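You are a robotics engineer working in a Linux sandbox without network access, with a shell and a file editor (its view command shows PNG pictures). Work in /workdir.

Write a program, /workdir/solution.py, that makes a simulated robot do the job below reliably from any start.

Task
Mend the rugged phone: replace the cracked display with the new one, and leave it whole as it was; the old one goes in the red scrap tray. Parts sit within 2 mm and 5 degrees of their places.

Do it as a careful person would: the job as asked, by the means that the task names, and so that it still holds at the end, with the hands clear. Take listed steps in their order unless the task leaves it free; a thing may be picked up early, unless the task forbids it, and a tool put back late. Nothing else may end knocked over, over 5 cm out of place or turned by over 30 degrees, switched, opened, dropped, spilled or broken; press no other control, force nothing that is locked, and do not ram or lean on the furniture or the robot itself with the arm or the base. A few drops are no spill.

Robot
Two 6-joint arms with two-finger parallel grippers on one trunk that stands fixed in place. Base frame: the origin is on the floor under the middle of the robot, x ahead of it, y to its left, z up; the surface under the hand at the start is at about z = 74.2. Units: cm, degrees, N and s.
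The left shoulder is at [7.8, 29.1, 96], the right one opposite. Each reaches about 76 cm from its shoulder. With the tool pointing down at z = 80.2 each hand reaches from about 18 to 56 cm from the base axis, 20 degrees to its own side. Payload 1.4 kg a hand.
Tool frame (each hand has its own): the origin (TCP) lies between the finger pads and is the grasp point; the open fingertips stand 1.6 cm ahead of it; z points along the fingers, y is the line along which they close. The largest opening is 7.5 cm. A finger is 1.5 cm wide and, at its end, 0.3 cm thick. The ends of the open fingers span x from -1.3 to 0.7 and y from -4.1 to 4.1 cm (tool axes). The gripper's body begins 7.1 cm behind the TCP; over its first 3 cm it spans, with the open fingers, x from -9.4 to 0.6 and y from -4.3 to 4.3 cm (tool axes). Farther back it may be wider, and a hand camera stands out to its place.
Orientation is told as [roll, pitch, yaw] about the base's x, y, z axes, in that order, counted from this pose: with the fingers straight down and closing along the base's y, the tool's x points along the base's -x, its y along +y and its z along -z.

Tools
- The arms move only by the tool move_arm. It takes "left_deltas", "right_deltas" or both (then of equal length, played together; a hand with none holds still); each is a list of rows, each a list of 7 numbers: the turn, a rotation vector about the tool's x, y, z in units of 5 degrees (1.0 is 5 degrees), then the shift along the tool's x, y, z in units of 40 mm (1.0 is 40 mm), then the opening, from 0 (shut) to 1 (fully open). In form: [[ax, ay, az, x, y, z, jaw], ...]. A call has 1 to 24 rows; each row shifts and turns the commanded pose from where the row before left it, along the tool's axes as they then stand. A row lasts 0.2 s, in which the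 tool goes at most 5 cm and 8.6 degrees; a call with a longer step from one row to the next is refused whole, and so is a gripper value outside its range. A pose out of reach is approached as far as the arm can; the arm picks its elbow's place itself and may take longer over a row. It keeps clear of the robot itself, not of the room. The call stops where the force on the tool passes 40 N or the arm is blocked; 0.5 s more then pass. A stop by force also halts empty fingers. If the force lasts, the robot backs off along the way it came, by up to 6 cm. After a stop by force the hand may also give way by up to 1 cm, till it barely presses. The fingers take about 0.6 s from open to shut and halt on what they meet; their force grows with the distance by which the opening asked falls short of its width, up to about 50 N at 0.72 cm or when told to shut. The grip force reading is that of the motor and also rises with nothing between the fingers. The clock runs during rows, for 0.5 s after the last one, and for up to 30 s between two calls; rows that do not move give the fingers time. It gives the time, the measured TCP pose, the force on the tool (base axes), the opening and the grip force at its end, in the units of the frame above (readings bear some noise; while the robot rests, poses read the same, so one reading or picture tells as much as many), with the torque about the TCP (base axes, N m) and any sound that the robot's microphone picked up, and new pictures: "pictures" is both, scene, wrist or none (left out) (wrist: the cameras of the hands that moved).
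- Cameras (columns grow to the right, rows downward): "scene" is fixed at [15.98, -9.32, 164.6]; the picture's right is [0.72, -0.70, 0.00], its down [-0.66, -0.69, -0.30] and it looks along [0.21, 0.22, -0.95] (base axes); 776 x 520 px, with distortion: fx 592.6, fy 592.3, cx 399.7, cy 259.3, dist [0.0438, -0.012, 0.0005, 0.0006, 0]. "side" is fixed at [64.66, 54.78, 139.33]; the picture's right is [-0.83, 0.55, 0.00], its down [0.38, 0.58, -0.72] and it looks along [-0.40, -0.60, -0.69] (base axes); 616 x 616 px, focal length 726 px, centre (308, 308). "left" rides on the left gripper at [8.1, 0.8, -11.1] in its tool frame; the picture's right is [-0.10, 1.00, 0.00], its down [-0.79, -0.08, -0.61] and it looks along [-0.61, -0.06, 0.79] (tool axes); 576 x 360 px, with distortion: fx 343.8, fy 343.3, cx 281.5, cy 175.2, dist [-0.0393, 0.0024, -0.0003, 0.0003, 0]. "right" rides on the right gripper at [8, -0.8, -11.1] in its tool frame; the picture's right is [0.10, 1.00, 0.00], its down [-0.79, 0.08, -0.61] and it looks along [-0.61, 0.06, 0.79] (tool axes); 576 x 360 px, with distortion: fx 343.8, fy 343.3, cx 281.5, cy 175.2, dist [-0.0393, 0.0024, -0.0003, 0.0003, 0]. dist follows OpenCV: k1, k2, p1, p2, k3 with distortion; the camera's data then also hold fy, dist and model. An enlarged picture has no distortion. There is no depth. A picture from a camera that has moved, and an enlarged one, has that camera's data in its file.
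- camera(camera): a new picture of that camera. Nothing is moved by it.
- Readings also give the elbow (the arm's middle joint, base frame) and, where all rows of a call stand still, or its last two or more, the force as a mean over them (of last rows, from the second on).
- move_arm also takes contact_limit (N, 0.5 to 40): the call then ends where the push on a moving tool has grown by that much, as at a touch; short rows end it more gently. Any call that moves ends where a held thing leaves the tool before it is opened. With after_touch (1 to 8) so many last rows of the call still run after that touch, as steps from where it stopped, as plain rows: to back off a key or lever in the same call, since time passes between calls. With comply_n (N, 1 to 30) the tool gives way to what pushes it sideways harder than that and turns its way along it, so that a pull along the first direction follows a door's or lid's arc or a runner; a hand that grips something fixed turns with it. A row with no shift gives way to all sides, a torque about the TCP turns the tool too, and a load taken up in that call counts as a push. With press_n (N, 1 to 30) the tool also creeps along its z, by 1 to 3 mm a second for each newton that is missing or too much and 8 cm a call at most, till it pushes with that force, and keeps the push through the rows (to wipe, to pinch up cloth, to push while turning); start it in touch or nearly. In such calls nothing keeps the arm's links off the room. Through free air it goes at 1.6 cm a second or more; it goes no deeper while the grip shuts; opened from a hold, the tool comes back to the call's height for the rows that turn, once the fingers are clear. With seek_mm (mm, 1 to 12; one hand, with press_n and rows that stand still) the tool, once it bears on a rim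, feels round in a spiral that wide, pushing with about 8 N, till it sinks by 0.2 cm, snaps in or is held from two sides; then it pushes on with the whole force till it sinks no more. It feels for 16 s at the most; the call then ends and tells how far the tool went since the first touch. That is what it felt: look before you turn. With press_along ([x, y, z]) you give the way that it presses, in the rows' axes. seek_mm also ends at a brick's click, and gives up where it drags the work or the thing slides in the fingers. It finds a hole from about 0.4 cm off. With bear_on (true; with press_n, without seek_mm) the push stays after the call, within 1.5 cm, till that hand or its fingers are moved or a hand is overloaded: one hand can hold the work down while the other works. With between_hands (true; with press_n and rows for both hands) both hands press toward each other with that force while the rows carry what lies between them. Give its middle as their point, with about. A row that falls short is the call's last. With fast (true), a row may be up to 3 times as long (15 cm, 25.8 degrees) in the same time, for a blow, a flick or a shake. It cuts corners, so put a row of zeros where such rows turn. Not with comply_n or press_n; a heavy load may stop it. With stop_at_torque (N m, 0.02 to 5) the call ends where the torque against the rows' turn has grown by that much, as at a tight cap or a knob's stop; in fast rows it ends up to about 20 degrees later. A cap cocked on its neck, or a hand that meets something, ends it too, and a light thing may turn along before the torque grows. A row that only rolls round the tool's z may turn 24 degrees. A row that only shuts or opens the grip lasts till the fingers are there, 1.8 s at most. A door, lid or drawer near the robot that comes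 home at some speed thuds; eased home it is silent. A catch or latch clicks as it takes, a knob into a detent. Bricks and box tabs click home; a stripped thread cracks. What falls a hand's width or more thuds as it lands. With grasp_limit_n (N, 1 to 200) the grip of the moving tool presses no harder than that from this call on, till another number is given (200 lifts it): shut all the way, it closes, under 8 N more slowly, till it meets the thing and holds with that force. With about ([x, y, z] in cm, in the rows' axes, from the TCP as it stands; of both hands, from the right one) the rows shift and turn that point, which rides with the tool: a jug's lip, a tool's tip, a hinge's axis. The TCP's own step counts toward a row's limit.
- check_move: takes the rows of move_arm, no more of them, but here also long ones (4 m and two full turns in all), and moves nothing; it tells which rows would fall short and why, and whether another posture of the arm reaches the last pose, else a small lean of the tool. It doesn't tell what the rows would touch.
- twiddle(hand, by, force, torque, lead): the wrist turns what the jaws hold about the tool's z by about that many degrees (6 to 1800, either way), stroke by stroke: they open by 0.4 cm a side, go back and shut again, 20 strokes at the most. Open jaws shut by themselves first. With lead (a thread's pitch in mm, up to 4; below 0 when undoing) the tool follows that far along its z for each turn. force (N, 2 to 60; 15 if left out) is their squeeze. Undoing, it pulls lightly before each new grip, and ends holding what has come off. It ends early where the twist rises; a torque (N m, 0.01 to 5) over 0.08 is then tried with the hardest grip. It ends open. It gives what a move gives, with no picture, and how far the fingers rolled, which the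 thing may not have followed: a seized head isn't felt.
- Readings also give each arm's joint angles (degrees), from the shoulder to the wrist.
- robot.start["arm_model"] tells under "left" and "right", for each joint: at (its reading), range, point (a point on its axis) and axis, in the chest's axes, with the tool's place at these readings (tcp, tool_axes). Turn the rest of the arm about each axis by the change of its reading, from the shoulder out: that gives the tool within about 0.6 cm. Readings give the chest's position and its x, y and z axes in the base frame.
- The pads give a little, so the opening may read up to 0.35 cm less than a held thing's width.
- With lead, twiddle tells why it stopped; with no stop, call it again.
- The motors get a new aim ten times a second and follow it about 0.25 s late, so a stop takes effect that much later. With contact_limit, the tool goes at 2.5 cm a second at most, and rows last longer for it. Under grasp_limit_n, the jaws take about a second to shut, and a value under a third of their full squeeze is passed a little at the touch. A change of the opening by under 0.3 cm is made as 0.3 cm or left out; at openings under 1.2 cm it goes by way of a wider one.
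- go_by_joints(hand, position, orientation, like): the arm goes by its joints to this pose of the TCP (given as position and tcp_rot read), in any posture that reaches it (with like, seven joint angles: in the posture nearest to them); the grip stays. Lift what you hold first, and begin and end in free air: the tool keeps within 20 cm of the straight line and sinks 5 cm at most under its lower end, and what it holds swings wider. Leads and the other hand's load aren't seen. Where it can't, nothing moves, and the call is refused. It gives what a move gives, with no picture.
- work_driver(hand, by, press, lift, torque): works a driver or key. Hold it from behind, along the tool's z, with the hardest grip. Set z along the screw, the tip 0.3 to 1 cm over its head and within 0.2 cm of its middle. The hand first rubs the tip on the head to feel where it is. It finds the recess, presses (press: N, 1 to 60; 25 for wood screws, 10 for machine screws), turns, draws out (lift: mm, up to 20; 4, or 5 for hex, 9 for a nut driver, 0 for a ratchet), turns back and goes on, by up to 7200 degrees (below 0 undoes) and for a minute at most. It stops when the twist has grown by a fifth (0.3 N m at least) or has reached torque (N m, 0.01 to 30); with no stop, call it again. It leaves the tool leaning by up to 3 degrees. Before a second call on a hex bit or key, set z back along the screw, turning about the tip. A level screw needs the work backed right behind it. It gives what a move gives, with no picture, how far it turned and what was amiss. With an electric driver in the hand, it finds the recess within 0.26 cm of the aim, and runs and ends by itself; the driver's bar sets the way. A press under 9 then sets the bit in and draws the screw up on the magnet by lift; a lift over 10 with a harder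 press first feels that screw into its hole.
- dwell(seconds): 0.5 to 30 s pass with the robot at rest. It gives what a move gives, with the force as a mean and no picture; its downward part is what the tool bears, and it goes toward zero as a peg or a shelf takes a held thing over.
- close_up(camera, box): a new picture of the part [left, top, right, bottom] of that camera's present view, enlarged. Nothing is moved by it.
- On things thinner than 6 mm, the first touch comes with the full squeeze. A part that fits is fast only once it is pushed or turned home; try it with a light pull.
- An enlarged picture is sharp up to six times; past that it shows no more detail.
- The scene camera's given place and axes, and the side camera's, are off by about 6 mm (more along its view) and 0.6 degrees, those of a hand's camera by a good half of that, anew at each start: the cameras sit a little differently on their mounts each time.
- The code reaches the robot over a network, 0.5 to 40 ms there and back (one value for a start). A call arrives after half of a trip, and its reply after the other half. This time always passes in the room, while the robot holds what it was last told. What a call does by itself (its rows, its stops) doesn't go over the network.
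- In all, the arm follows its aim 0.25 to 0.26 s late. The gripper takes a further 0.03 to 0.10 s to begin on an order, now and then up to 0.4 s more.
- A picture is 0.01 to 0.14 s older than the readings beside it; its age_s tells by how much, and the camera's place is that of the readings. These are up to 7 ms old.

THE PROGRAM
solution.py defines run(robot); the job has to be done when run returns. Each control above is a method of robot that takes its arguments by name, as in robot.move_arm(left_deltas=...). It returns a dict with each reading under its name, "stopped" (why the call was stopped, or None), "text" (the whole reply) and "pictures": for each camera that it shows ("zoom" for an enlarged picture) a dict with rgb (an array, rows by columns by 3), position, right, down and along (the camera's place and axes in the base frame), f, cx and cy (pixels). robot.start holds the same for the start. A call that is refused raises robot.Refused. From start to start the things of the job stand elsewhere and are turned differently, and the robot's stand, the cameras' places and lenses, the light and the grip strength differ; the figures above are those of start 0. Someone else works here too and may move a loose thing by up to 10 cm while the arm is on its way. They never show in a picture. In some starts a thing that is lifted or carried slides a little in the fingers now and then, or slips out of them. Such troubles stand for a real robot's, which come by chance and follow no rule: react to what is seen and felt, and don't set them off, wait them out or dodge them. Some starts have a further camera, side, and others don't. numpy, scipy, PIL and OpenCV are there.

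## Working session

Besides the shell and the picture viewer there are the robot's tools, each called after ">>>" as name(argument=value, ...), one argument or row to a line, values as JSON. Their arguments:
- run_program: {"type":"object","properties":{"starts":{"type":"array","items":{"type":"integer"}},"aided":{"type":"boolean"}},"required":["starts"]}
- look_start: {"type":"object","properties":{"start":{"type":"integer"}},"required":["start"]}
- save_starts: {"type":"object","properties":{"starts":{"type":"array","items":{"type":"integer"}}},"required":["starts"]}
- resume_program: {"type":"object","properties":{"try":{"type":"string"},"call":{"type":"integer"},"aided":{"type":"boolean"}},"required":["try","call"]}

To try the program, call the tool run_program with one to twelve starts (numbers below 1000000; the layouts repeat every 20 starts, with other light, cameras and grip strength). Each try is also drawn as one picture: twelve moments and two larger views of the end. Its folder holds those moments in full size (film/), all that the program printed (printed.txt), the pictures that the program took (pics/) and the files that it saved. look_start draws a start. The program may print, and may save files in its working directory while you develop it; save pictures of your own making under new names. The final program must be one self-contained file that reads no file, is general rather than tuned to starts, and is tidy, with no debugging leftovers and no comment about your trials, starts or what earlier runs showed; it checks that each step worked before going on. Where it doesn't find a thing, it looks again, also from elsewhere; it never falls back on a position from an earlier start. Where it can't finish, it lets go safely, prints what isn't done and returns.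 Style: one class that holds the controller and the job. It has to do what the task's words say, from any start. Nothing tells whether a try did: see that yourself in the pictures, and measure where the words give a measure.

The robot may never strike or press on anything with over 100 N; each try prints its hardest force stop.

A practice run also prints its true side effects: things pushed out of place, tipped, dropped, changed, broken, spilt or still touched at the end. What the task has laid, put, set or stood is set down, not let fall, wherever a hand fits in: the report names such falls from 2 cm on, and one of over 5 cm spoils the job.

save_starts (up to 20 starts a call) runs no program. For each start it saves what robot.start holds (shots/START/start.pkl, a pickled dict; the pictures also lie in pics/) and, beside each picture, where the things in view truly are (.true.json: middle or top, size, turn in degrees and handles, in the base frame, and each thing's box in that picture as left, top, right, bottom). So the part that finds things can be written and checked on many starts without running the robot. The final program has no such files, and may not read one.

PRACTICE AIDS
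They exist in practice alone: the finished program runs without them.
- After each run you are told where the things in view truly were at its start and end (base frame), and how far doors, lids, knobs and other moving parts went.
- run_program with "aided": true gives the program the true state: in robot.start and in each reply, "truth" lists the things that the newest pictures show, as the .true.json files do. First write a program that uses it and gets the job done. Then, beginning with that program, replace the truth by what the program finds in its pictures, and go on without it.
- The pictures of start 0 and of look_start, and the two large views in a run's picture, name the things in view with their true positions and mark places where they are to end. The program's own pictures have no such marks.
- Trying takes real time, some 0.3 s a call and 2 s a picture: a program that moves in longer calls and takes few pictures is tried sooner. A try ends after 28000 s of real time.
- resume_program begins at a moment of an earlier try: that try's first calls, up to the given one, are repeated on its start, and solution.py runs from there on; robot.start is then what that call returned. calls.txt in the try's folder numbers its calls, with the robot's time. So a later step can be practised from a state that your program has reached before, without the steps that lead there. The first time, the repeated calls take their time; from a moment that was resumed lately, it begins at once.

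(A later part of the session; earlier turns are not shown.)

```bash
cd /workdir; sed -n 1,520p dev/p2.py
```

```text
# ---------------------------------------------------------------- the parts and how they are handled

CLOSE_VIEW, LONG_VIEW = [130, 0, 430, 190], [85, 0, 475, 244]       # boxes in a hand camera's picture

# size: half length, half width and height. The fingers open to opening and take the part with their tips that
# high above its foot, at along from its middle. It meets the phone at entry above its seat, and counts as
# seated while its x, y, z and heading are within play. Its first look is the usual one off the phone, its second on it.
BUMPER = dict(size=(.86, 3.3, 1.35), opening=7.5, tips=.45, along=0, view=CLOSE_VIEW, entry=1., play=(.25, .2, .3, 3),
              pull_at=(0,))
BRACKET = dict(size=(.52, 2.2, .4), opening=5.7, tips=.1, view=CLOSE_VIEW, entry=.13, play=(.14, .13, .12, 2.5),
               looks=[bracket_shape(), bracket_shape(True)])
DISPLAY = dict(size=(5.65, 2.5, .5), opening=6.3, tips=.27, along=-3, view=LONG_VIEW, entry=.05, play=(.08, .07, .12, .8),
               looks=[display_shape(), display_shape(4.95), display_shape(5.195)])
BEZEL = dict(size=(7.2, 3., .7), opening=7.3, tips=.12, along=-4, view=LONG_VIEW, entry=.4, play=(.2, .14, .35, 1.2),
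             pull_at=(6, -6), drag_at=-6)

# In the order in which they come off.
PARTS = {
    'grey bumper': dict(BUMPER, looks=[bumper_shape('grey', -1)], seat=pose([-6.65, 0, 2.25])),
    'orange bumper': dict(BUMPER, looks=[bumper_shape('orange', 1)], seat=pose([6.65, 0, 2.25])),
    'bezel': dict(BEZEL, looks=[bezel_shape()], seat=pose([0, 0, 2.41])),
    'near bracket': dict(BRACKET, seat=pose([-6, 0, 2.53]), along=-.1),
    'far bracket': dict(BRACKET, seat=pose([6, 0, 2.53]), along=0),
    'cracked display': dict(DISPLAY, seat=pose([0, 0, 2.43]), tips=.23),
    'new display': dict(DISPLAY, seat=pose([0, 0, 2.43]))}
BRACKETS = ('far bracket', 'near bracket')
SNAP_FITS = ('bezel', 'grey bumper', 'orange bumper')
THINGS = dict(PARTS, fixture=dict(looks=[fixture_shape()], size=(9.2, 4.55, 1.8)),
              body=dict(looks=[body_shape()], size=(7.2, 2.85, 2.9)),
              tray=dict(looks=[tray_shape()], size=(8, 5.5, 2.4)),
              rest=dict(looks=[rest_shape()], size=(3.4, 2, 1.1)),
              reserve=dict(looks=[[]], size=(7.6, 5, .01)))      # mat that is kept free for the bezel

HOME = dict(left=pose([27, 42, 94], DOWN), right=pose([27, -36, 94], DOWN))
NO_BIAS = (np.zeros(3), np.eye(3))
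SNAP_FORCE, WEIGHT = 7., 2.         # the pull that a snap fit withstands, and the phone's weight
MOST_GIVE, MOST_PUSH = 7.8, 13.     # how far a pushing arm's aim may lie from its tool; what the glass bears
# The ranges of the pulling hand's lean, and of the holding hand's place on the glass, bearing and tilt.
PULL_CHOICES = [(0, 31), (-3.5, 3.5), (.3, 1.1), (10, 120), (25, 70)]
# In the phone's frame: the bench, and the leaflet that leans back behind the phone.
SURROUNDINGS = [corners(span(40), span(60), (-1, 0)),
                np.r_[corners((11, 40), span(60), [0]), corners((19, 40), span(60), [26])]]
FINE, ROUGH = np.array([.05, .05, .2, .7, .7, .4]), np.array([.12, .12, .2, 1, 1, 1])       # tolerances of a pose


def grasp_pose(name, lean, along=None):
    """The tool's pose in a part's frame, leaning forward by lean, with the fingers at its two sides."""
    axes = turn(y=-lean) @ DOWN
    tip = np.array([.05 + .01 * lean, 0, 1.6])
    height = PARTS[name]['tips'] + (.62 - tip[0]) * np.sin(np.radians(lean))
    return pose([PARTS[name]['along'] if along is None else along, 0, height] - axes @ tip, axes)


def holding_way(body, x, y, bearing, tilt, spin):
    """The poses by which the shut right hand comes in from aside and touches the glass at x, y."""
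    touch = body @ pose([x, y, 2.95], turn(z=bearing) @ turn(y=-tilt) @ turn(z=spin) @ DOWN) @ rise(-1.6)
    return [rise(2.2) @ touch @ rise(-9), rise(2.2) @ touch, touch]


def downward(T):
    """The way in which a slanted hand pushes on the phone: down, and a little along its fingers."""
    return np.r_[.2 * T[:2, 2] / np.linalg.norm(T[:2, 2]), -1]


def holding_force(pull_at, hold_at):
    """The push that keeps the phone from tipping about its other end when a snap fit is pulled off."""
    end = THINGS['body']['size'][0]
    return (SNAP_FORCE * (end + abs(pull_at)) - WEIGHT * end) / (end + hold_at * np.sign(pull_at))


def width_of(name):
    return 2 * PARTS[name]['size'][1]


def pieces_of(name):
    return [solid['corners'] for solid in THINGS[name]['looks'][0]]


def box_of(name):
    length, width, height = THINGS[name]['size']
    return [corners(span(length), span(width), (0, height))]


def underside(pieces, step=.6):
    """Points all over the lower faces of these upright pieces."""
    def spaced(values):
        return np.linspace(values.min(), values.max(), int(np.ptp(values) / step) + 2)

    return np.concatenate([corners(spaced(piece[:, 0]), spaced(piece[:, 1]), [piece[:, 2].min()]) for piece in pieces])


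class Mender:
    """The controller of both arms, what is known of the bench, and the job. Whatever goes wrong
    raises a RuntimeError, after which the hands are brought to safety and the step is tried again."""

    def __init__(self, robot):
        self.robot = robot
        self.reply = robot.start
        self.part = None                                                    # the one that is being worked on
        self.arm = {hand: arm_model(robot.start, hand) for hand in HOME}
        self.aim = {hand: self.reading(hand) for hand in HOME}
        self.jaw = {hand: 1. for hand in HOME}
        self.friction = {hand: np.array(FRICTION) for hand in HOME}
        self.play = {hand: np.zeros(6) for hand in HOME}
        self.bias = {hand: NO_BIAS for hand in HOME}                        # true against read pose
        self.in_camera = {}                                                 # each tool, seen from its camera
        self.things = {}                                                    # name: what it is on, pose, shape
        self.free = np.zeros(GRID.shape[:2], bool)                          # where bare mat was seen
        self.spot = {}                                                      # where each part last lay on the bench
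        self.snapped = set(SNAP_FITS)
        self.astray = set()                                                 # parts that fell or were moved
        self.way_out = []                                                   # of the hand that holds the phone down
        self.attempt = 0
        self.misfits = 0                                                    # times that this part did not sit

    # ------------------------------------------------------------ readings and what is where

    def reading(self, hand):
        return pose(self.reply[hand + '_position'], turn(*self.reply[hand + '_tcp_rot']) @ DOWN)

    def opening(self, hand):
        return self.reply[hand + '_gripper_width']

    def joints(self, hand):
        """The joint readings, refined by the finer reading of the tool's place."""
        q = np.array(self.reply[hand + '_joint angles'])[JOINTS]
        weight = np.array([6., 6, 6, 1, 1, 1])
        rows = np.r_[jacobian(self.arm[hand], q) * weight[:, None], np.eye(6)]
        error = np.r_[gap(self.reading(hand), forward(self.arm[hand], q)) * weight, np.zeros(6)]
        return q + np.linalg.lstsq(rows, error, rcond=None)[0]

    def reckoned(self, hand):
        """The tool's pose by the readings, less the play in the gears."""
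        return stepped(self.reading(hand), -jacobian(self.arm[hand], self.joints(hand)) @ self.play[hand])

    def tool(self, hand):
        """Where the tool truly is."""
        shift, twist_axes = self.bias[hand]
        return pose(shift) @ self.reckoned(hand) @ pose(axes=twist_axes)

    def as_read(self, hand, T):
        """What the readings will say when the tool truly is at T."""
        shift, twist_axes = self.bias[hand]
        return pose(-shift) @ T @ pose(axes=twist_axes.T)

    def where(self, name):
        if name in self.things:
            return self.where(self.things[name]['on']) @ self.things[name]['pose']
        return np.eye(4) if name == 'bench' else self.tool(name)

    def put(self, name, on, T):
        """Note that a thing now is at T, on the bench, on another thing or in a hand."""
        shape = THINGS[name]['looks'][:2][-1 if on == 'body' else 0]
        self.things[name] = dict(on=on, pose=inv(self.where(on)) @ T, shape=shape)

    def on(self, base):
        return [name for name, thing in self.things.items() if thing['on'] == base]

    def seat(self, name):
        return self.where('body') @ PARTS[name]['seat']

    def off_seat(self, name):
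        return gap(inv(self.seat(name)) @ self.where(name), np.eye(4))

    def ground(self, points, margin, pieces=box_of, but=None):
        """The height of whatever lies under each point, or within the margin of it."""
        top = np.full(points.shape[:-1], BENCH)
        for name in set(self.things) - {but, *self.on('left'), *self.on('right')}:
            T = self.where(name)
            level = inv(flat(*T[:2, 3], 0, heading(T)))
            plan = apply(level, points)[..., :2]
            for piece in pieces(name):
                piece = apply(level @ T, piece)
                inside = ((plan > piece[:, :2].min(0) - margin) & (plan < piece[:, :2].max(0) + margin)).all(-1)
                top[inside] = np.maximum(top[inside], piece[:, 2].max())
        return top

    def lowered(self, name, T):
        """The pose T, raised or lowered until the part just touches what lies under it."""
        points = apply(T, underside(pieces_of(name), .25))
        return rise((self.ground(points, -.1, pieces_of, name) - points[:, 2]).max()) @ T

    def resting(self, name):
        """The ways in which a stray part might lie where it is: as low as it can, level, or leaning to a side."""
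        T = level = flat(*self.where(name)[:3, 3], heading(self.where(name)))
        points = underside(pieces_of(name), .25)
        for _ in range(4):
            at = apply(T, points)
            plan = np.c_[apply(inv(level), at)[:, :2], np.ones(len(at))]
            least = self.ground(at, -.1, pieces_of, name) - points[:, 2]
            pitch, roll, _ = np.degrees(np.arctan(linprog([0, 0, 1], -plan, -least, bounds=[span(1), span(1), span(1e3)]).x))
            T = level @ pose(axes=turn(roll, -pitch))
        return [self.lowered(name, T) for T in [T] + [level @ pose(axes=turn(roll)) for roll in (0, -28, 28)]]

    # ------------------------------------------------------------ moving

    def rows(self, hand, way):
        rows = []
        for before, T in zip([self.aim[hand]] + way, way):
            v, axes = gap(T, before), before[:3, :3]
            rows.append([*map(float, axes.T @ v[3:] / 5), *map(float, axes.T @ v[:3] / 4), self.jaw[hand]])
        return rows

    def command(self, hand, goals, **options):
        """Send the arm's aim along these poses."""
        way = [T for before, goal in zip([self.aim[hand]] + goals, goals) for T in between(before, goal, 4.8, 8.3)]
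        for first in range(0, len(way), 24):
            stretch = way[first:first + 24]
            self.heed(hand, stretch[-1], self.robot.move_arm(**{hand + '_deltas': self.rows(hand, stretch)}, **options))
            self.check_move(hand)

    def heed(self, hand, aim, reply):
        """Take in what a move gave."""
        before = self.joints(hand)
        self.aim[hand], self.reply = aim, reply
        self.play[hand] = np.clip(self.play[hand] + self.joints(hand) - before, -BACKLASH, BACKLASH)
        sound = reply['text'].partition('heard:')[2]
        if 'pop' in sound:
            self.snapped.discard(self.part)
        elif 'snap' in sound and self.part in SNAP_FITS:
            self.snapped.add(self.part)

    def check_move(self, hand):
        if self.reply['stopped'] or 'out of reach' in self.reply['text']:
            trouble = self.reply['stopped'] or f'a pose was out of reach of the {hand} arm'
            for each in HOME:
                self.aim[each] = self.reading(each)
                self.set_aim(each, self.aim[each])
            raise RuntimeError(trouble)
        for name in self.on(hand):
            if self.opening(hand) < width_of(name) - .5:
                raise RuntimeError(f'the {name} slipped out of the fingers')

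    def set_aim(self, hand, T):
        """Set the aim outright: rows only add to it, so that it drifts, and a stop leaves it unknown."""
        angles = Rotation.from_matrix(T[:3, :3] @ DOWN).as_euler('xyz', degrees=True)
        try:
            self.heed(hand, T, self.robot.go_by_joints(hand=hand, position=T[:3, 3].tolist(), orientation=angles.tolist(),
                                                       like=self.reply[hand + '_joint angles']))
        except self.robot.Refused:
            self.command(hand, [T] * 2)

    def leading(self, hand, q, direction):
        """The aim that makes the joints come to q in these directions, or rest there."""
        up, down = self.friction[hand]
        return forward(self.arm[hand], q + np.where(direction > 0, up, np.where(direction < 0, -down, (up - down) / 2)))

    def glide(self, hand, *goals, step=2.):
        """Move in straight lines through these true poses."""
        arm, q = self.arm[hand], self.joints(hand)
        T, way = forward(arm, q), []
        for goal in goals:
            for T in between(T, self.as_read(hand, goal), step, min(3 * step, 7.5)):
                before, q = q, inverse(arm, T, q)
                if q is None or q[2] < 20:
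                    raise RuntimeError(f'the {hand} arm cannot reach that far')
                way.append(self.leading(hand, q, (q - before) * (np.abs(q - before) > .03)))
        self.command(hand, way + way[-1:])

    def lift(self, hand, height, step=.6):
        self.glide(hand, rise(height) @ self.tool(hand), step=step)

    def travel(self, hand, goal):
        """Go to a true pose by a low way on which the fingers and their load clear everything."""
        points, step, room = np.concatenate(hand_pieces(hand, self.opening(hand))[:4]), 3., 1.8
        for name in self.on(hand):
            points, step, room = np.r_[points, apply(self.things[name]['pose'], underside(box_of(name)))], 1.5, 1.
        start = self.tool(hand)
        way = [start] + between(start, goal, step, 2 * step)
        swept = np.array([apply(T, points) for T in way])
        heights = np.array([T[2, 3] for T in way])
        needed = heights + (self.ground(swept, step / 2 + .6) + room - swept[..., 2]).max(1)
        way = [rise(max(0, up)) @ T for up, T in zip(maximum_filter1d(needed, 3) - heights, way)]
        if way[0][2, 3] > start[2, 3] + .3:
            self.glide(hand, way[0], step=1.)
        self.glide(hand, *way[1:], step=1.2 * step)
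        if way[-1][2, 3] > goal[2, 3] + .3:
            self.glide(hand, goal, step=1.)
        self.set_aim(hand, self.aim[hand])

    def go_home(self, hand):
        if hand == 'right':
            self.bias[hand] = NO_BIAS
        if np.linalg.norm(gap(HOME[hand], self.tool(hand))[:3]) > 5:
            self.travel(hand, HOME[hand])

    def slant(self, hand):
        """How the tool moves when the shoulder alone lifts it by 1 cm."""
        column = jacobian(self.arm[hand], self.joints(hand))[:, 1]
        return column / column[2]

    def gauge(self, hand, tolerance):
        """The matrix that weighs a pose's error by these six tolerances. What is off sideways
        counts as it would be once the shoulder had put the height right."""
        matrix = np.eye(6)
        matrix[:, 2] = -self.slant(hand)
        matrix[2, 2] = 1
        return matrix / np.array(tolerance)[:, None]

    def within(self, hand, goal, tolerance):
        return np.abs(self.gauge(hand, tolerance) @ gap(goal, self.tool(hand))).max() < 1

    def nudge(self, hand, goal, tolerance):
        """One small move toward a true pose, by those joints that do more good than their jitter does harm."""
        q, gauge = self.joints(hand), self.gauge(hand, tolerance)
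        J = jacobian(self.arm[hand], q)
        effect, error = gauge @ J, gauge @ gap(goal, self.tool(hand))
        jitter = np.c_[np.linalg.solve(J, .04 * np.eye(6)), .09 * np.eye(6)]
        options = []
        for moved in list(itertools.product((False, True), repeat=6))[1:]:
            change, moved = np.zeros(6), np.array(moved)
            change[moved] = np.linalg.lstsq(effect[:, moved], error, rcond=None)[0]
            cost = ((error - effect @ change) ** 2).sum() + ((effect[:, moved] @ jitter[moved]) ** 2).sum()
            options.append((cost, change))
        change = min(options, key=lambda option: option[0])[1]
        change = .85 * change + (BACKLASH * np.sign(change) - self.play[hand]) * (change != 0)
        self.set_aim(hand, self.leading(hand, q + change, change))
        self.check_move(hand)
        made = (self.joints(hand) - q) * np.sign(change)
        short = np.where(made < .4 * np.abs(change), .3, np.clip(np.abs(change) - made, -.4, .3))
        known = self.friction[hand]
        known[(change < 0).astype(int), range(6)] += .2 * short * (change != 0)
        known[:] = np.clip(known, np.multiply(FRICTION, .6), np.multiply(FRICTION, 1.6))

    def settle(self, hand, goal, tolerance, tries=12):
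        """Nudge the tool until it is within these six tolerances of a true pose."""
        for _ in range(tries):
            if self.within(hand, goal, tolerance):
                return
            self.nudge(hand, goal, tolerance)

    def lower(self, hand, height):
        """Sink to this height by the shoulder alone, so that the jitter of the other joints plays no part."""
        q = self.joints(hand)
        change = np.zeros(6)
        change[1] = (height - self.tool(hand)[2, 3]) / jacobian(self.arm[hand], q)[2, 1]
        count = int(abs(change[1]) / .3) + 1
        self.command(hand, [self.leading(hand, q + change * (i + 1) / count, change) for i in range(count)])

    def relax(self, hand):
        self.command(hand, [self.leading(hand, self.joints(hand), np.zeros(6))])

    def grip(self, hand, opening, force=25):
        if force > 25 or abs(opening / 7.5 - self.jaw[hand]) > .01:
            self.jaw[hand] = opening / 7.5
            self.command(hand, [self.aim[hand]] * 3, grasp_limit_n=force)

    # ------------------------------------------------------------ planning

    def posture(self, hand, T):
        return posture(self.arm[hand], self.as_read(hand, T))

    def bend(self, hand, T):
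        """The elbow's bend with the tool at T; 0 if that is out of reach or too near the trunk."""
        camera, q = apply(T, [8.1, 0, -11.1]), self.posture(hand, T)
        return 0 if q is None or T[0, 3] < 20 or camera[0] < 20.5 and camera[2] < 86.5 else q[2]

    def can_go(self, **ways):
        """Whether the arms can follow these aims."""
        rows = {hand + '_deltas': self.rows(hand, way) for hand, way in ways.items()}
        return 'would fall short' not in self.robot.check_move(**rows)['text']

    def finger_room(self, name, grasp):
        """How far the ends of the fingers stay above whatever lies beside a part."""
        ends = [hand_pieces('left', opening)[:2] for opening in (width_of(name) + .6, width_of(name))]
        points = apply(self.where(name) @ grasp, np.reshape(ends, (-1, 3)))
        return (points[:, 2] - self.ground(points, 0, pieces_of, name)).min()

    def best_grasp(self, hand, name, *places, along=None):
        """The grasp of least lean that leaves the elbow well bent with the part at all these places, and its merit."""
        grasps = [grasp_pose(name, lean, along) for lean in range(0, 31, 5)]
        bends = np.array([min(self.bend(hand, T @ grasp) for T in places) for grasp in grasps])
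        merits = np.maximum(np.minimum(bends, 58) - 1.5 * np.arange(7), 0)
        return grasps[merits.argmax()], merits.max()

    def rooms(self, name, near, margin=1.):
        """Poses on the mat with bare mat around them for a part and the fingers. The nearest come first,
        unless they lie beside the phone or on the displays' ways, where a part that slips would fall on them."""
        half = np.array([max(PARTS[name]['size'][0], 1.6), PARTS[name]['opening'] / 2 + .4]) + margin
        size, phone = (2 * half / CELL).astype(int) | 1, self.where('fixture')
        points = np.dstack([GRID, np.full(GRID.shape[:2], BENCH)])
        bare = self.free & (self.ground(points, .6) == BENCH)
        fits = cv2.erode(bare.astype(np.uint8), np.ones(size))[::3, ::3] > 0
        ways = np.zeros(bare.shape, np.float32)
        for end, share in itertools.product(('tray', 'rest'), np.linspace(0, 1, 12)):
            middle = phone[:2, 3] + share * (self.where(end)[:2, 3] - phone[:2, 3])
            ways[(np.abs(GRID - middle) < ([7, 6] if share else [9, 9.5])).all(-1)] = 1
        places, crowding = points[::3, ::3][fits], cv2.blur(ways, size[::-1].tolist())[::3, ::3][fits]
        order = np.argsort(np.linalg.norm(places[:, :2] - near, axis=1) + 30 * np.sqrt(np.abs(crowding)))
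        return [flat(*place, heading(phone)) for place in places[order] if place[0] + half[0] < phone[0, 3] + 10]

    def find_room(self, hand, name, near, usable):
        """The nearest room that is usable; looks over more of the mat while there is none."""
        for _ in itertools.chain([None], self.vantages(hand, near)):
            for T in self.rooms(name, near):
                if usable(T):
                    return T
        raise RuntimeError('there is no room on the mat')

    def strength(self, q):
        """The hardest push on the phone that the soft right arm can give in this posture."""
        T = forward(self.arm['right'], q)
        give = np.linalg.norm(gap(pushing(self.arm['right'], q, 10 * downward(T)), T)[:3])
        return min(MOST_PUSH, 10 * MOST_GIVE / give)

    def plan_pull(self, name):
        """A grasp on a snap fit and a way in for the holding hand, with room between the hands and force to spare."""
        def merit(choice, along):
            grasp, way = grasp_pose(name, choice[0], along), holding_way(body, *choice[1:])
            holder, worker = [extents(T, shut) for T in way], extents(part @ grasp, gripping)
            room = min(clearance(holder[2][6:], others) - .3, clearance(holder[2], pulled) + .8)
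            apart = min(clearance(extent, worker) - spare for extent, spare in zip(holder, (1.2, 0, 0)))
            value = min(apart, 2.2) + min(apart - 1, 0) + min(room, 1.5) + 2 * min(room - .7, 0)
            if min(apart, room) < 0:
                return value - 20
            q, bend = self.posture('right', way[2]), min(self.bend('left', T @ grasp) for T in places)
            if q is None or not bend:
                return value - 10
            leeway = min(q[2] - 38, np.abs(q[:, None] - self.arm['right']['range']).min(), 18)
            spare = self.strength(q) - holding_force(PARTS[name]['seat'][0, 3] + along, choice[1])
            return value + (.35 + .1 * self.attempt) * min(spare, 1.5) + .08 * leeway + .05 * min(bend, 52)

        body, part = self.where('body'), self.where(name)
        places = [part] + [self.where(each) for each in ['reserve'] if name == 'bezel' and each in self.things]
        shut, gripping = hand_pieces('right', 0), hand_pieces('left', width_of(name))
        pulled = extents(part, [np.r_[piece, piece + [0, 0, .7]] for piece in pieces_of(name)])
        others = np.concatenate([extents(body, SURROUNDINGS)] + [extents(self.where(each), box_of(each)) for each in self.things])
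        plans, rng = [], np.random.default_rng(self.attempt)
        for enough in (6.5, 5.5, 3):
            for along, spin in itertools.product(PARTS[name]['pull_at'], ((-115, -45), (45, 115))):
                result = differential_evolution(lambda choice: -merit(choice, along), PULL_CHOICES + [spin], maxiter=28,
                                                popsize=7, polish=False, seed=rng)
                grasp, way = grasp_pose(name, result.x[0], along), holding_way(body, *result.x[1:])
                if self.can_go(left=[self.as_read('left', part @ grasp)] * 4, right=[self.aim['right']] + way):
                    plans.append((-result.fun, grasp, way))
            if plans and max(plan[0] for plan in plans) > enough:
                return max(plans, key=lambda plan: plan[0])[1:]
        raise RuntimeError(f'there is no way to hold the phone down beside the {name}')

    # ------------------------------------------------------------ looking

    def picture(self, camera, box=None):
        if box:
            view = make_view(self.robot.close_up(camera=camera, box=box)['pictures']['zoom'])
        else:
            view = make_view(self.robot.camera(camera=camera)['pictures'][camera])
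        if camera in HOME:
            self.in_camera.setdefault(camera, inv(view['pose']) @ self.reading(camera))
        return dict(view, camera=camera)

    def scene(self, view):
        """All known things as a scene whose root is a picture's camera."""
        scene, camera = {name: dict(thing) for name, thing in self.things.items()}, view['camera']
        for hand in HOME:
            scene[hand] = dict(on='bench', pose=self.tool(hand), shape=hand_shape(hand, self.opening(hand), .6))
        if camera not in HOME:
            return dict(scene, bench=dict(on='camera', pose=inv(view['pose'])))
        scene[camera] = dict(on='camera', pose=self.in_camera[camera], shape=hand_shape(camera, self.opening(camera), .15))
        return dict(scene, slack=dict(on=camera, pose=np.eye(4)), bench=dict(on='slack', pose=inv(self.tool(camera))))

    def match(self, view, names, spreads, search=0, least=.6):
        """Track these things in a picture; if enough of their edges match, keep the result and give their share."""
        scene, hand = self.scene(view), view['camera']
        for name in {*self.on(hand), *self.astray} - set(names):
            scene[name]['shape'] = [dict(solid, material=FINGER) for solid in scene[name]['shape']]
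        share = track(view, scene, names, spreads, search)
        if share < least:
            return 0
        if 'slack' in spreads:
            truly, read = inv(scene['slack']['pose'] @ scene['bench']['pose']), self.reckoned(hand)
            self.bias[hand] = (truly[:3, 3] - read[:3, 3], read[:3, :3].T @ truly[:3, :3])
        for name in set(spreads) & set(self.things):
            self.things[name]['pose'] = scene[name]['pose']
        return share

    def locate(self, view, names, spread, search=0, least=.6):
        """Match a thing, with what it carries, in any of its looks; a stray part also in any way that it may lie."""
        name = names[0]
        thing, results = self.things[name], []
        looks = sorted(THINGS[name]['looks'], key=lambda shape: shape is not thing['shape'])
        starts = [thing['pose']] + (self.resting(name) if search and name in self.astray else [])
        for start, shape in itertools.product(starts, looks):
            self.things[name] = dict(thing, pose=start, shape=shape)
            results.append((self.match(view, names, {name: spread}, search, least), self.things[name]))
            if results[-1][0] > (.85 if name in self.astray else 0):
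                break
        share, self.things[name] = max(results, key=lambda result: result[0])
        return share

    def match_phone(self, view, search=0, loose=None):
        """Correct a hand's bias by the phone; the left hand also follows the body's play in the fixture."""
        spreads = dict(slack=np.array([1, 1, 1, 3, 3, 3]) * (.22 + .7 * search ** .5))
        if view['camera'] == 'left':
            spreads['body'] = [.02, .02, 1e-3, 1e-2, 1e-2, .15]
        if loose:
            spreads[loose] = [.1, .1, .05, .5, .5, 1]
        found = self.match(view, ['fixture', 'body'] + self.on('body'), spreads, search)
        play = np.array([.1, .1, 0, 0, 0, .8])
        self.things['body']['pose'] = twist(np.clip(gap(self.things['body']['pose'], np.eye(4)), -play, play))
        return found

    def see_phone(self, hand, box, search=0, loose=None):
        view = self.picture(hand, box)
        if not (self.match_phone(view, search, loose) or self.match_phone(view, search + 1.8, loose)):
            raise RuntimeError(f'the phone does not look as expected to the {hand} hand')
        return view

    def see(self, hand, name, search=0):
        """Correct a thing's pose by a close picture; says whether it is there."""
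        box = THINGS[name].get('view', LONG_VIEW)
        if self.things[name]['on'] == 'body':
            view = self.see_phone(hand, box, search, None if name in self.snapped else name)
            return (self.locate(view, [name], np.full(6, 1e-3), least=.4)
                    or self.locate(view, [name], [.5, .5, .3, 4, 4, 8], 1.2, .7))
        view, tilt = self.picture(hand, box), .3 if THINGS[name]['size'][0] < 1 else 1.
        if name in self.astray:
            tilt = 10 if search else 4
            self.match_phone(view, search)
```

```bash
cd /workdir; sed -n 521,1060p dev/p2.py
```

```text
        spread = [1, 1, .5, tilt, tilt, 5] if search else [.2, .2, .15, tilt / 2, tilt / 2, 1.5]
        return self.locate(view, [name], spread, search)

    def map_mat(self, view):
        """Note where a picture shows bare mat. The arms may hide it from the scene camera."""
        tone, known = overhead(view, self.scene(view), BENCH)
        mat = cv2.medianBlur((resemblance(tone, SHADE) > .4).astype(np.uint8), 7) > 0
        self.free = np.where(~grown(known != MAT, .6) & (mat | (view['camera'] in HOME)), mat, self.free)

    def vantages(self, hand, near):
        """Wide pictures of the bench from one place after another, beginning with those best for this point."""
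        side = 1 if hand == 'left' else -1
        places = [pose([x, side * y, 90], DOWN) for x in (25, 35) for y in (-5, 9, 23, 37)]
        places.sort(key=lambda T: np.linalg.norm(T[:2, 3] + [5, 0] - near))
        for T in [None] + [T for T in places if self.bend(hand, T)]:
            if T is None:
                for each in HOME:
                    self.go_home(each)
            else:
                self.travel(hand, T)
            view = self.picture('scene' if T is None else hand)
            self.map_mat(view)
            yield view

    def seek(self, hand, name, foot=0):
        """Search the bench for a thing whose foot is about so high, with what it carries."""
        last = self.where(name)
        names = [name] + self.on(name) + [part for base in self.on(name) for part in self.on(base)]
        length, width, height = THINGS[name]['size']
        twins = [each for each in self.things if each != name and THINGS[each]['looks'] is THINGS[name]['looks']]
        self.put(name, 'bench', np.eye(4))
        template = from_above({each: self.things[each] for each in names}, np.hypot(length, width) + 1.5)
        self.put(name, 'bench', last)
        for view in self.vantages(hand, last[:2, 3]):
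            others = {key: node for key, node in self.scene(view).items() if key not in names}
            places = best_places(template, *overhead(view, others, BENCH + foot + .8 * height))
            for x, y, yaw in places + [(*last[:2, 3], heading(last))] * (name in self.astray):
                self.put(name, 'bench', flat(x, y, BENCH + foot, yaw))
                if self.confirm(view, names) and all(
                        np.linalg.norm(gap(self.where(name), self.where(twin))[:2]) > 1.5 for twin in twins):
                    return
            self.put(name, 'bench', last)
        raise RuntimeError(f'the {name} is nowhere to be seen')

    def confirm(self, view, names):
        """Check a thing's supposed place in an enlarged picture, and refine it."""
        def along_sight(T, height):
            return pose(eye + (T[:3, 3] - eye) * (height - eye[2]) / (T[2, 3] - eye[2]), T[:3, :3])

        name, guess = names[0], self.where(names[0])
        length, width, height = THINGS[name]['size']
        uv = pixels(view, apply(placed(self.scene(view), name), corners(span(length + 2), span(width + 2), (0, height))))
        half = np.minimum(np.array([1.6, 1]) * (np.ptp(uv, axis=0) / [3.2, 2]).max(), view['size'] / 2)
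        middle = np.clip(uv.mean(0), half, view['size'] - half)
        view = self.picture(view['camera'], [int(v) for v in (*middle - half, *middle + half)])
        eye, tilt = inv(placed(self.scene(view), 'bench'))[:3, 3], 2
        if name in self.astray:
            tilt = 6
            self.put(name, 'bench', along_sight(guess, self.resting(name)[0][2, 3]))
            self.put(name, 'bench', self.resting(name)[0])
        if not self.locate(view, names, [1, 1, 1, tilt, tilt, 8], 1.5):
            return False
        T = self.where(name)
        if name in self.astray:
            self.things[name]['pose'] = along_sight(T, self.lowered(name, along_sight(T, guess[2, 3]))[2, 3])
        else:
            self.put(name, 'bench', along_sight(flat(*T[:3, 3], heading(T)), guess[2, 3]))
        return True

    def calibrate(self, hand):
        """Find the fingers in the hand's own camera, over bare mat."""
        def above(T):
            return T @ pose([-3, 0, 4.6], DOWN)

        near = self.where('fixture')[:2, 3] + [-8 + 4 * self.attempt, 12 if hand == 'left' else -11]
        self.travel(hand, above(self.find_room(hand, 'grey bumper', near, lambda T: self.bend(hand, above(T)))))
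        self.grip(hand, 5.3)
        view = self.picture(hand, CLOSE_VIEW)
        scene = {hand: dict(on='camera', pose=inv(view['pose']) @ self.reading(hand))}
        priors = {hand: (scene[hand]['pose'], np.array([.5, .5, .5, .3, .3, .3]))}
        points, tangents = finger_outline(self.opening(hand))
        for reach in (40, 12, 7, 4, 3):
            S = project_edges(view, scene[hand]['pose'], points, tangents)
            S.update(name=np.full(len(points), hand), a=np.full(len(points), FINGER), b=np.full(len(points), MAT))
            if reach > 12:
                shifts = [find_shifts(view, chosen(S, side * points[:, 1] > 0), np.eye(3), 1.1)[0] for side in (1, -1)]
                seen, quality = pixels(view, S['at'] + np.repeat(shifts, len(points) // 2, 0)), np.ones(len(points))
            else:
                seen, quality = find_edges(view, S, reach)
            miss = adjust(view, scene, priors, S, seen, 2 * quality, min(8, max(1, reach / 3)))
        if ((quality > .2) & (np.abs(miss) < 1.3)).mean() < .75:
            raise RuntimeError(f'the {hand} fingers do not show clearly')
        self.in_camera[hand] = scene[hand]['pose']

    # ------------------------------------------------------------ taking and laying down

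    def holds(self, hand, name):
        return -.5 < self.opening(hand) - width_of(name) < .15

    def grasp(self, hand, name, grasp):
        """Bring the open fingers down beside a part, steering by its picture, and shut them on it.
        They go higher where they meet something wider, and lower where they meet nothing."""
        def over(height):
            return self.where(name) @ rise(height) @ grasp

        part, stray = PARTS[name], name in self.astray
        opening = width_of(name) + .6 if stray else part['opening']
        self.grip(hand, opening)
        self.travel(hand, over(part['size'][2] + 2))
        self.expect(hand, name, 2)
        self.glide(hand, over(part['size'][2] + .6), step=.7)
        self.expect(hand, name, .6)
        room = self.finger_room(name, grasp) if stray else 0
        height = -np.clip(room, part['tips'] - part['size'][2] + .2, part['tips'] - .05) * stray
        if room + height > -.15:
            self.settle(hand, over(part['size'][2] + .3), ROUGH, 6)
            self.glide(hand, over(height + .03), step=.3)
        for _ in range(4 * (room + height > -.15)):
            self.settle(hand, over(height), [.12, .12, .06, 1, 1, 1.5], 6)
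            self.expect(hand, name)
            self.settle(hand, over(height), [.25, .2, .06, 2, 2, 3], 8)
            self.relax(hand)
            self.grip(hand, width_of(name) - 1.1)
            if self.holds(hand, name):
                if self.things[name]['on'] == 'bench' and not stray:
                    self.spot[name] = self.where(name)
                x, _, z, roll, pitch, _ = gap(grasp @ inv(self.tool(hand)) @ self.where(name), np.eye(4))
                self.put(name, hand, self.tool(hand) @ inv(grasp) @ twist(np.array([x, 0, z, roll, pitch, 0])))
                return
            height += .08 if self.opening(hand) > width_of(name) else -.15
            self.grip(hand, opening)
        if stray:
            self.drag(hand, name)
        raise RuntimeError(f'the fingers did not get hold of the {name}')

    def drag(self, hand, name):
        """Draw a stray part toward lower ground, under the shut fingertips."""
        T, (length, width, height) = self.where(name), PARTS[name]['size']
        around = apply(T, underside([corners(span(length), span(width + 1.5), [0])]))
        shifts = [turn(z=bearing)[:, 0] * 3 for bearing in range(0, 360, 15)]
        shift = min(shifts, key=lambda shift: (self.ground(around + shift, 0, but=name) ** 2).sum())
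        top = apply(T, [PARTS[name].get('drag_at', 0), 0, height])
        touch = max((pose(top, turn(y=-lean) @ DOWN) @ rise(-1.6) for lean in (0, 15, 30)),
                    key=lambda T: min(self.bend(hand, T), 50))
        self.lift(hand, 3)
        self.grip(hand, 0)
        self.travel(hand, rise(1.5) @ touch)
        self.glide(hand, rise(-2) @ touch, pose(1.5 * shift) @ rise(-2.8) @ touch, step=.4)
        self.relax(hand)
        self.lift(hand, 4)

    def expect(self, hand, name, search=0):
        """Make sure that a thing is about where it was; if not, have the step begin anew."""
        if self.see(hand, name, search):
            return
        if name == 'tray':
            self.seek(hand, name)
        elif name not in self.snapped:
            self.lose(name)
        raise RuntimeError(f'the {name} was not where it had been')

    def lose(self, name):
        T = self.where(name)
        self.put(name, 'bench', self.lowered(name, flat(*T[:3, 3], heading(T))))
        self.astray.add(name)

    def take(self, hand, name, destination):
        """Pick up a loose part with a grasp that also suits its destination; a stray one where there is room."""
        if self.things[name]['on'] == hand:
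            return
        alongs = [PARTS[name]['along']] + [0, -2, 2, -4, 4] * (name in self.astray and PARTS[name]['size'][0] > 4)
        options = [self.best_grasp(hand, name, self.where(name), destination, along=along) for along in alongs]
        grasp, merit = max(options, key=lambda option: (option[1] > 0, min(self.finger_room(name, option[0]), 0)))
        if not merit:
            raise RuntimeError(f'the {name} is out of reach')
        self.grasp(hand, name, grasp)
        self.lift(hand, 1.3, .4)

    def lay(self, hand, name, T):
        """Set the held part down at T, let go and see that it lies there."""
        goal = T @ inv(self.things[name]['pose'])
        self.travel(hand, rise(1.2) @ goal)
        self.glide(hand, rise(-.7) @ goal, step=.3)
        self.relax(hand)
        self.put(name, 'bench', flat(*self.where(name)[:2, 3], T[2, 3], heading(self.where(name))))
        self.astray.discard(name)
        self.grip(hand, PARTS[name]['opening'])
        self.lift(hand, PARTS[name]['size'][2] + 2)
        self.expect(hand, name, 1.3)

    def park(self, hand, name, near, suits):
        """Lay the held part on the nearest free mat that suits."""
        def usable(T):
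            way = [self.as_read(hand, rise(height) @ T @ held) for height in (5, 0)]
            return suits(T) and self.bend(hand, T @ held) > 42 and self.can_go(**{hand: way})

        held = inv(self.things[name]['pose'])
        for _ in range(4):
            T = self.find_room(hand, name, near, usable)
            self.travel(hand, rise(3) @ T @ held)
            self.map_mat(self.picture(hand))
            if any(np.allclose(T, room) for room in self.rooms(name, near, .4)):
                return self.lay(hand, name, T)
        raise RuntimeError(f'there is no room for the {name}')

    # ------------------------------------------------------------ snap fits

    def rehearse(self, way):
        """Learn the right hand's bias on its way in, before the left hand hides the phone from it."""
        self.grip('right', 0)
        self.way_out = way[:1]
        for T, step, search in zip(way, (3, 1.5), (6, 1.2)):
            self.glide('right', T, step=step)
            self.see_phone('right', LONG_VIEW, search)
        self.stop_holding()

    def hold_down(self, way):
        """Press the phone into its fixture with the tips of the shut right hand."""
        back, over, touch = way
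        self.way_out = [back]
        self.glide('right', back, step=3)
        self.set_aim('right', self.aim['right'])
        self.glide('right', over, step=1.5)
        self.settle('right', over, [.25, .25, .4, 2, 2, 2], 4)
        self.way_out = [self.tool('right'), back]
        self.glide('right', rise(-1.) @ touch, step=.5)
        q = self.joints('right')
        aims = [pushing(self.arm['right'], q, force * downward(touch)) for force in np.linspace(2, self.strength(q), 8)]
        while aims and not self.can_go(right=aims):
            aims.pop()
        if self.part in self.snapped:
            self.command('right', aims)

    def stop_holding(self):
        way, self.way_out = self.way_out, []
        if way:
            self.relax('right')
            self.glide('right', *way, step=1.2)
            self.glide('right', HOME['right'], step=3)
            self.set_aim('right', self.aim['right'])

    def pull_off(self, name):
        """Pull a snap fit off the phone, which the other hand holds down."""
        for hand in HOME:
            self.go_home(hand)
        grasp, way = self.plan_pull(name)
        self.rehearse(way)
        self.grasp('left', name, grasp)
        self.hold_down(way)
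        start = self.tool('left')
        for height in (.7, 1.2, 1.8, 2.5, 3.5):
            if name in self.snapped and self.tool('left')[2, 3] < start[2, 3] + .6:
                self.glide('left', rise(height) @ start, step=.25)
        if name in self.snapped:
            self.glide('left', rise(-.2) @ start, step=.25)
            raise RuntimeError(f'the {name} did not come off')
        if name == 'bezel':     # it springs up and pivots in the fingers; the phone levels it again
            self.glide('left', rise(.4) @ start, step=.3)
        self.stop_holding()
        self.glide('left', rise(2) @ start, step=.4)
        self.see_fit(name, 1)

    def press(self, name, most):
        """Push down harder and harder until the part snaps in."""
        q = self.joints('left')
        for force in range(8, most + 1, 4):
            if name not in self.snapped:
                self.command('left', [pushing(self.arm['left'], q, [0, 0, -force])] * 2)
        self.command('left', [self.leading('left', q, np.zeros(6))])

    def press_home(self, name):
        """Press on a snap fit that lies on its seat, with a fingertip on either side of its middle."""
        def over(height):
            return rise(height) @ self.seat(name) @ touch

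        part = PARTS[name]
        grasp, _ = self.best_grasp('left', name, self.seat(name) @ pose([-part['along'], 0, 0]))
        touch = pose([-part['along'], 0, part['size'][2] - part['tips']]) @ grasp
        self.grip('left', 5.)
        self.travel('left', over(1.8))
        self.see_phone('left', LONG_VIEW, 1.2)
        self.glide('left', over(.7), step=.5)
        self.settle('left', stepped(over(.1), self.slant('left') * .5), [.2, .07, .2, 1, 1, 1])
        self.lower('left', over(-.1)[2, 3])
        self.press(name, 32)
        self.lift('left', 2)

    # ------------------------------------------------------------ fitting

    def measure_hold(self, name):
        """See how the part sits in the left hand, over the bare place that it came from."""
        above = rise(1.3) @ self.spot[name] @ inv(self.things[name]['pose'])
        if np.linalg.norm(gap(above, self.tool('left'))[:3]) > 2:
            self.travel('left', above)
        self.put(name, 'left', self.where(name))
        view = self.picture('left', PARTS[name]['view'])
        if not (self.match(view, [name], {name: [.2, .05, .2, 1, .5, .5]}, .4, .65)
                or self.match(view, [name], {name: [.5, .1, .5, 2, 8, 1]}, 1.2)):
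            raise RuntimeError(f'the {name} does not show clearly in the hand')

    def see_fit(self, name, search=0):
        """See the phone and the part that is held over it, which may have slid in the fingers."""
        view, held = self.see_phone('left', PARTS[name]['view'], search), self.things[name]
        held['shape'], before = PARTS[name]['looks'][:2][-1], held['pose']
        if (not self.match(view, [name], {name: [.06, .02, .06, .5, .5, .3]}, least=.7)
                or np.abs(gap(held['pose'], before) / [.08, .08, .08, 1, 1, 1]).max() > 1):
            self.match(view, [name], {name: [.4, .05, .4, 1, 5, 1]}, .8, .75)

    def align(self, name, shift):
        """Bring the held part to where lowering it by the shoulder will take it into its seat, shifted
        so. Gives the tool's height for the seated part."""
        def over(height):
            entering = rise(entry) @ self.seat(name) @ pose([*shift, 0]) @ inv(self.things[name]['pose'])
            return stepped(entering, self.slant('left') * (height - entry))

        entry = PARTS[name]['entry']
        self.glide('left', over(entry + .55), step=.5)
        for _ in range(5):
            self.settle('left', over(entry + .45), FINE)
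            self.see_fit(name)
            if self.within('left', over(entry + .45), 1.4 * FINE):
                break
        return over(0)[2, 3]

    def fit(self, name):
        """Bring the held part into its seat; where it rides on something, try a little aside."""
        part = PARTS[name]
        self.travel('left', rise(part['entry'] + 1.2) @ self.seat(name) @ inv(self.things[name]['pose']))
        self.see_fit(name, 1.5)
        brackets = [self.off_seat(other)[0] for other in BRACKETS if name == 'bezel']
        for shift in ((0, 0), (0, 0), (.07, 0), (-.07, 0), (0, -.06), (0, .06), (.14, 0), (-.14, 0)):
            if (self.hook_on if 'bumper' in name else self.set_in)(name, np.add(shift, (sum(brackets) / 2, 0))):
                return
        self.misfits += 1
        raise RuntimeError(f'the {name} does not go into its seat')

    def set_in(self, name, shift):
        """Lower a part until it rests, and see whether that is in its seat."""
        self.lower('left', self.align(name, shift) - .3)
        self.see_fit(name)
        return self.sits(name)

    def hook_on(self, name, shift):
        """Lower a bumper just beyond the phone's end, draw it against that end and press it on."""
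        end = np.sign(PARTS[name]['seat'][0, 3])
        self.grip('left', width_of(name) - 1.1, 50)
        self.lower('left', self.align(name, shift + [.15 * end, 0]) + .6)
        for height in (.35, -.1):
            self.glide('left', self.seat(name) @ pose([-.2 * end, 0, height]) @ inv(self.things[name]['pose']), step=.2)
        self.press(name, 28)
        return name in self.snapped

    def sits(self, name):
        x, y, z, _, _, yaw = self.off_seat(name)
        return ([abs(x), abs(y), z, abs(yaw)] < np.multiply(PARTS[name]['play'], 1 + self.misfits / 5)).all()

    def check_seat(self, name):
        self.expect('left', name, .8)
        if not self.sits(name):
            self.misfits += 1
            raise RuntimeError(f'the {name} does not sit in its seat')

    # ------------------------------------------------------------ the job's steps

    def find_phone(self):
        self.put('fixture', 'bench', flat(42, 8, BENCH, 0))
        self.put('body', 'fixture', self.where('fixture'))
        for name in list(PARTS)[:-1]:
            self.put(name, 'body', self.seat(name))
        self.seek('left', 'fixture')

    def find_others(self):
        phone = self.where('fixture')
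        self.put('tray', 'bench', phone @ pose([0, -20, 0]))
        self.seek('right', 'tray')
        self.put('new display', 'bench', phone @ pose([0, 15, 0]))
        self.seek('left', 'new display', 1.1)
        self.put('rest', 'bench', rise(-1.1) @ self.where('new display'))

    def get_bearings(self, hand):
        self.travel(hand, self.where('body') @ pose([-3, 0, 10], DOWN))
        self.see_phone(hand, LONG_VIEW, 5)

    def get_ready(self, hand):
        self.calibrate(hand)
        if hand == 'left':
            self.get_bearings(hand)
        else:
            self.go_home(hand)

    def turn_to(self, name):
        """Begin work on a part; if it has strayed, find it."""
        self.part = name
        if name in self.astray and self.things[name]['on'] == 'bench':
            self.seek('left' if self.where(name)[1, 3] > 0 else 'right', name, 1)

    def parking(self, name):
        """Where a part that is to go back on had best wait, and a test of whether it can be fetched from a place."""
        least = min(48, self.best_grasp('left', name, self.seat(name))[1] - 2)
        near = apply(self.where('fixture'), [PARTS[name]['seat'][0, 3] / 2, 11, 0])[:2]
        return near, lambda T: self.best_grasp('left', name, T, self.seat(name))[1] > least

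    def keep_room(self):
        grasp, _ = self.plan_pull('bezel')
        near, suits = self.parking('bezel')
        room = self.find_room('left', 'bezel', near, lambda T: suits(T) and self.bend('left', T @ grasp) > 45)
        self.put('reserve', 'bench', room)

    def remove(self, name):
        """Take a part off the phone, or from wherever it has strayed, and lay it on the mat."""
        self.turn_to(name)
        if name in self.snapped:
            self.pull_off(name)
        elif self.things[name]['on'] == 'bench' and name not in self.astray:
            return
        self.take('left', name, self.where(name))
        if name == 'bezel':
            self.things.pop('reserve', None)
        self.park('left', name, *self.parking(name))

    def scrap(self, name):
        """Lay the old display in the tray; if no hand reaches both, pass it on by way of the mat."""
        def in_tray():
            return self.where('tray') @ rise(.4)

        def merit(hand, *places):
            return self.best_grasp(hand, name, *places)[1]

        self.turn_to(name)
        for _ in range(3):
            outline = np.abs(apply(inv(in_tray()) @ self.where(name), box_of(name)[0]))
            if self.things[name]['on'] == 'bench' and (outline < [7.9, 5.4, 1.2]).all():
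                return self.go_home('right')
            hand, other = sorted(HOME, reverse=True, key=lambda hand: (
                name in self.on(hand), merit(hand, self.where(name), in_tray()), merit(hand, self.where(name))))
            self.go_home(other)
            if hand == 'right' and self.bias[hand] is NO_BIAS and self.things[name]['on'] == 'body':
                self.get_bearings(hand)
            self.take(hand, name, in_tray() if merit(hand, self.where(name), in_tray()) else self.where(name))
            held = inv(self.things[name]['pose'])
            if self.bend(hand, rise(4) @ in_tray() @ held):
                self.travel(hand, rise(3.2) @ in_tray() @ held)
                self.expect(hand, 'tray', 2.5)
                self.lay(hand, name, in_tray())
            else:
                self.park(hand, name, (32, 0), lambda T: merit(other, T, in_tray()))
        raise RuntimeError('the tray is out of reach')

    def mount(self, name):
        """Put a part on the phone. After a trouble with the bezel, see to the brackets under it first."""
        self.part = name
        recheck = name == 'bezel' and self.attempt and name not in self.snapped
        if recheck or name in self.astray:
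            self.remove(name)
        for bracket in BRACKETS if recheck else ():
            if not self.still_sits(bracket):
                self.mount(bracket)
                self.part = name
        if name not in self.snapped:
            self.take('left', name, self.seat(name))
            self.measure_hold(name)
            self.fit(name)
            self.relax('left')
            self.put(name, 'body', self.seat(name))
            self.grip('left', PARTS[name]['opening'])
            self.lift('left', 2)
        if name in SNAP_FITS and name not in self.snapped:
            self.check_seat(name)
            self.press_home(name)
        if name in self.snapped:
            self.put(name, 'body', self.seat(name))
        elif name in SNAP_FITS:
            raise RuntimeError(f'the {name} did not snap in')
        self.check_seat(name)

    def still_sits(self, name):
        if self.things[name]['on'] != 'body':
            return False
        self.travel('left', rise(2.2) @ self.seat(name) @ self.best_grasp('left', name, self.seat(name))[0])
        self.expect('left', name, 1.5)
        return self.sits(name)

    def recover(self):
        """After a trouble: note what was lost from the fingers, and get the hands into free air."""
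        for hand in HOME:
            for name in self.on(hand):
                if name in self.snapped:
                    self.put(name, 'body', self.seat(name))
                    self.grip(hand, PARTS[name]['opening'])
                elif not self.holds(hand, name):
                    self.lose(name)
        self.stop_holding()
        for hand in HOME:
            self.relax(hand)
            low = BENCH + 9 - self.tool(hand)[2, 3]
            if low > 0 and not self.on(hand):
                self.lift(hand, low)

    def persist(self, step, *arguments):
        """Do a step, trying again after troubles; says whether it got done."""
        self.misfits = 0
        for self.attempt in range(9):
            try:
                if self.attempt:
                    self.recover()
                step(*arguments)
                return True
            except (RuntimeError, self.robot.Refused) as trouble:
                print(f'Trouble: {trouble}.')
        return False

    def withdraw(self):
        """Lay down whatever is held, if need be where it came from, and clear the hands away."""
        self.recover()
        for hand in HOME:
            for name in self.on(hand):
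                if name in self.spot or self.attempt > 1:
                    self.lay(hand, name, self.spot.get(name, self.seat(name)))
                else:
                    self.park(hand, name, self.where(name)[:2, 3], lambda T: True)
            self.go_home(hand)

    def steps(self):
        steps = [('find the phone', self.find_phone), ('find the tray and the new display', self.find_others)]
        steps += [(f'set up the {hand} camera', self.get_ready, hand) for hand in ('right', 'left')]
        steps += [('find room for the bezel', self.keep_room)]
        steps += [(f'take off the {name}', self.remove, name) for name in list(PARTS)[:-2]]
        steps += [('lay the cracked display in the tray', self.scrap, 'cracked display')]
        return steps + [(f'fit the {name}', self.mount, name) for name in list(PARTS)[::-1] if name != 'cracked display']

    def mend(self):
        steps = self.steps()
        while steps and self.persist(*steps[0][1:]):
            steps.pop(0)
        self.persist(self.withdraw)
        print('Not done: ' + ', '.join(step[0] for step in steps) + '.' if steps else 'The phone is mended.')


def run(robot):
    Mender(robot).mend()
```

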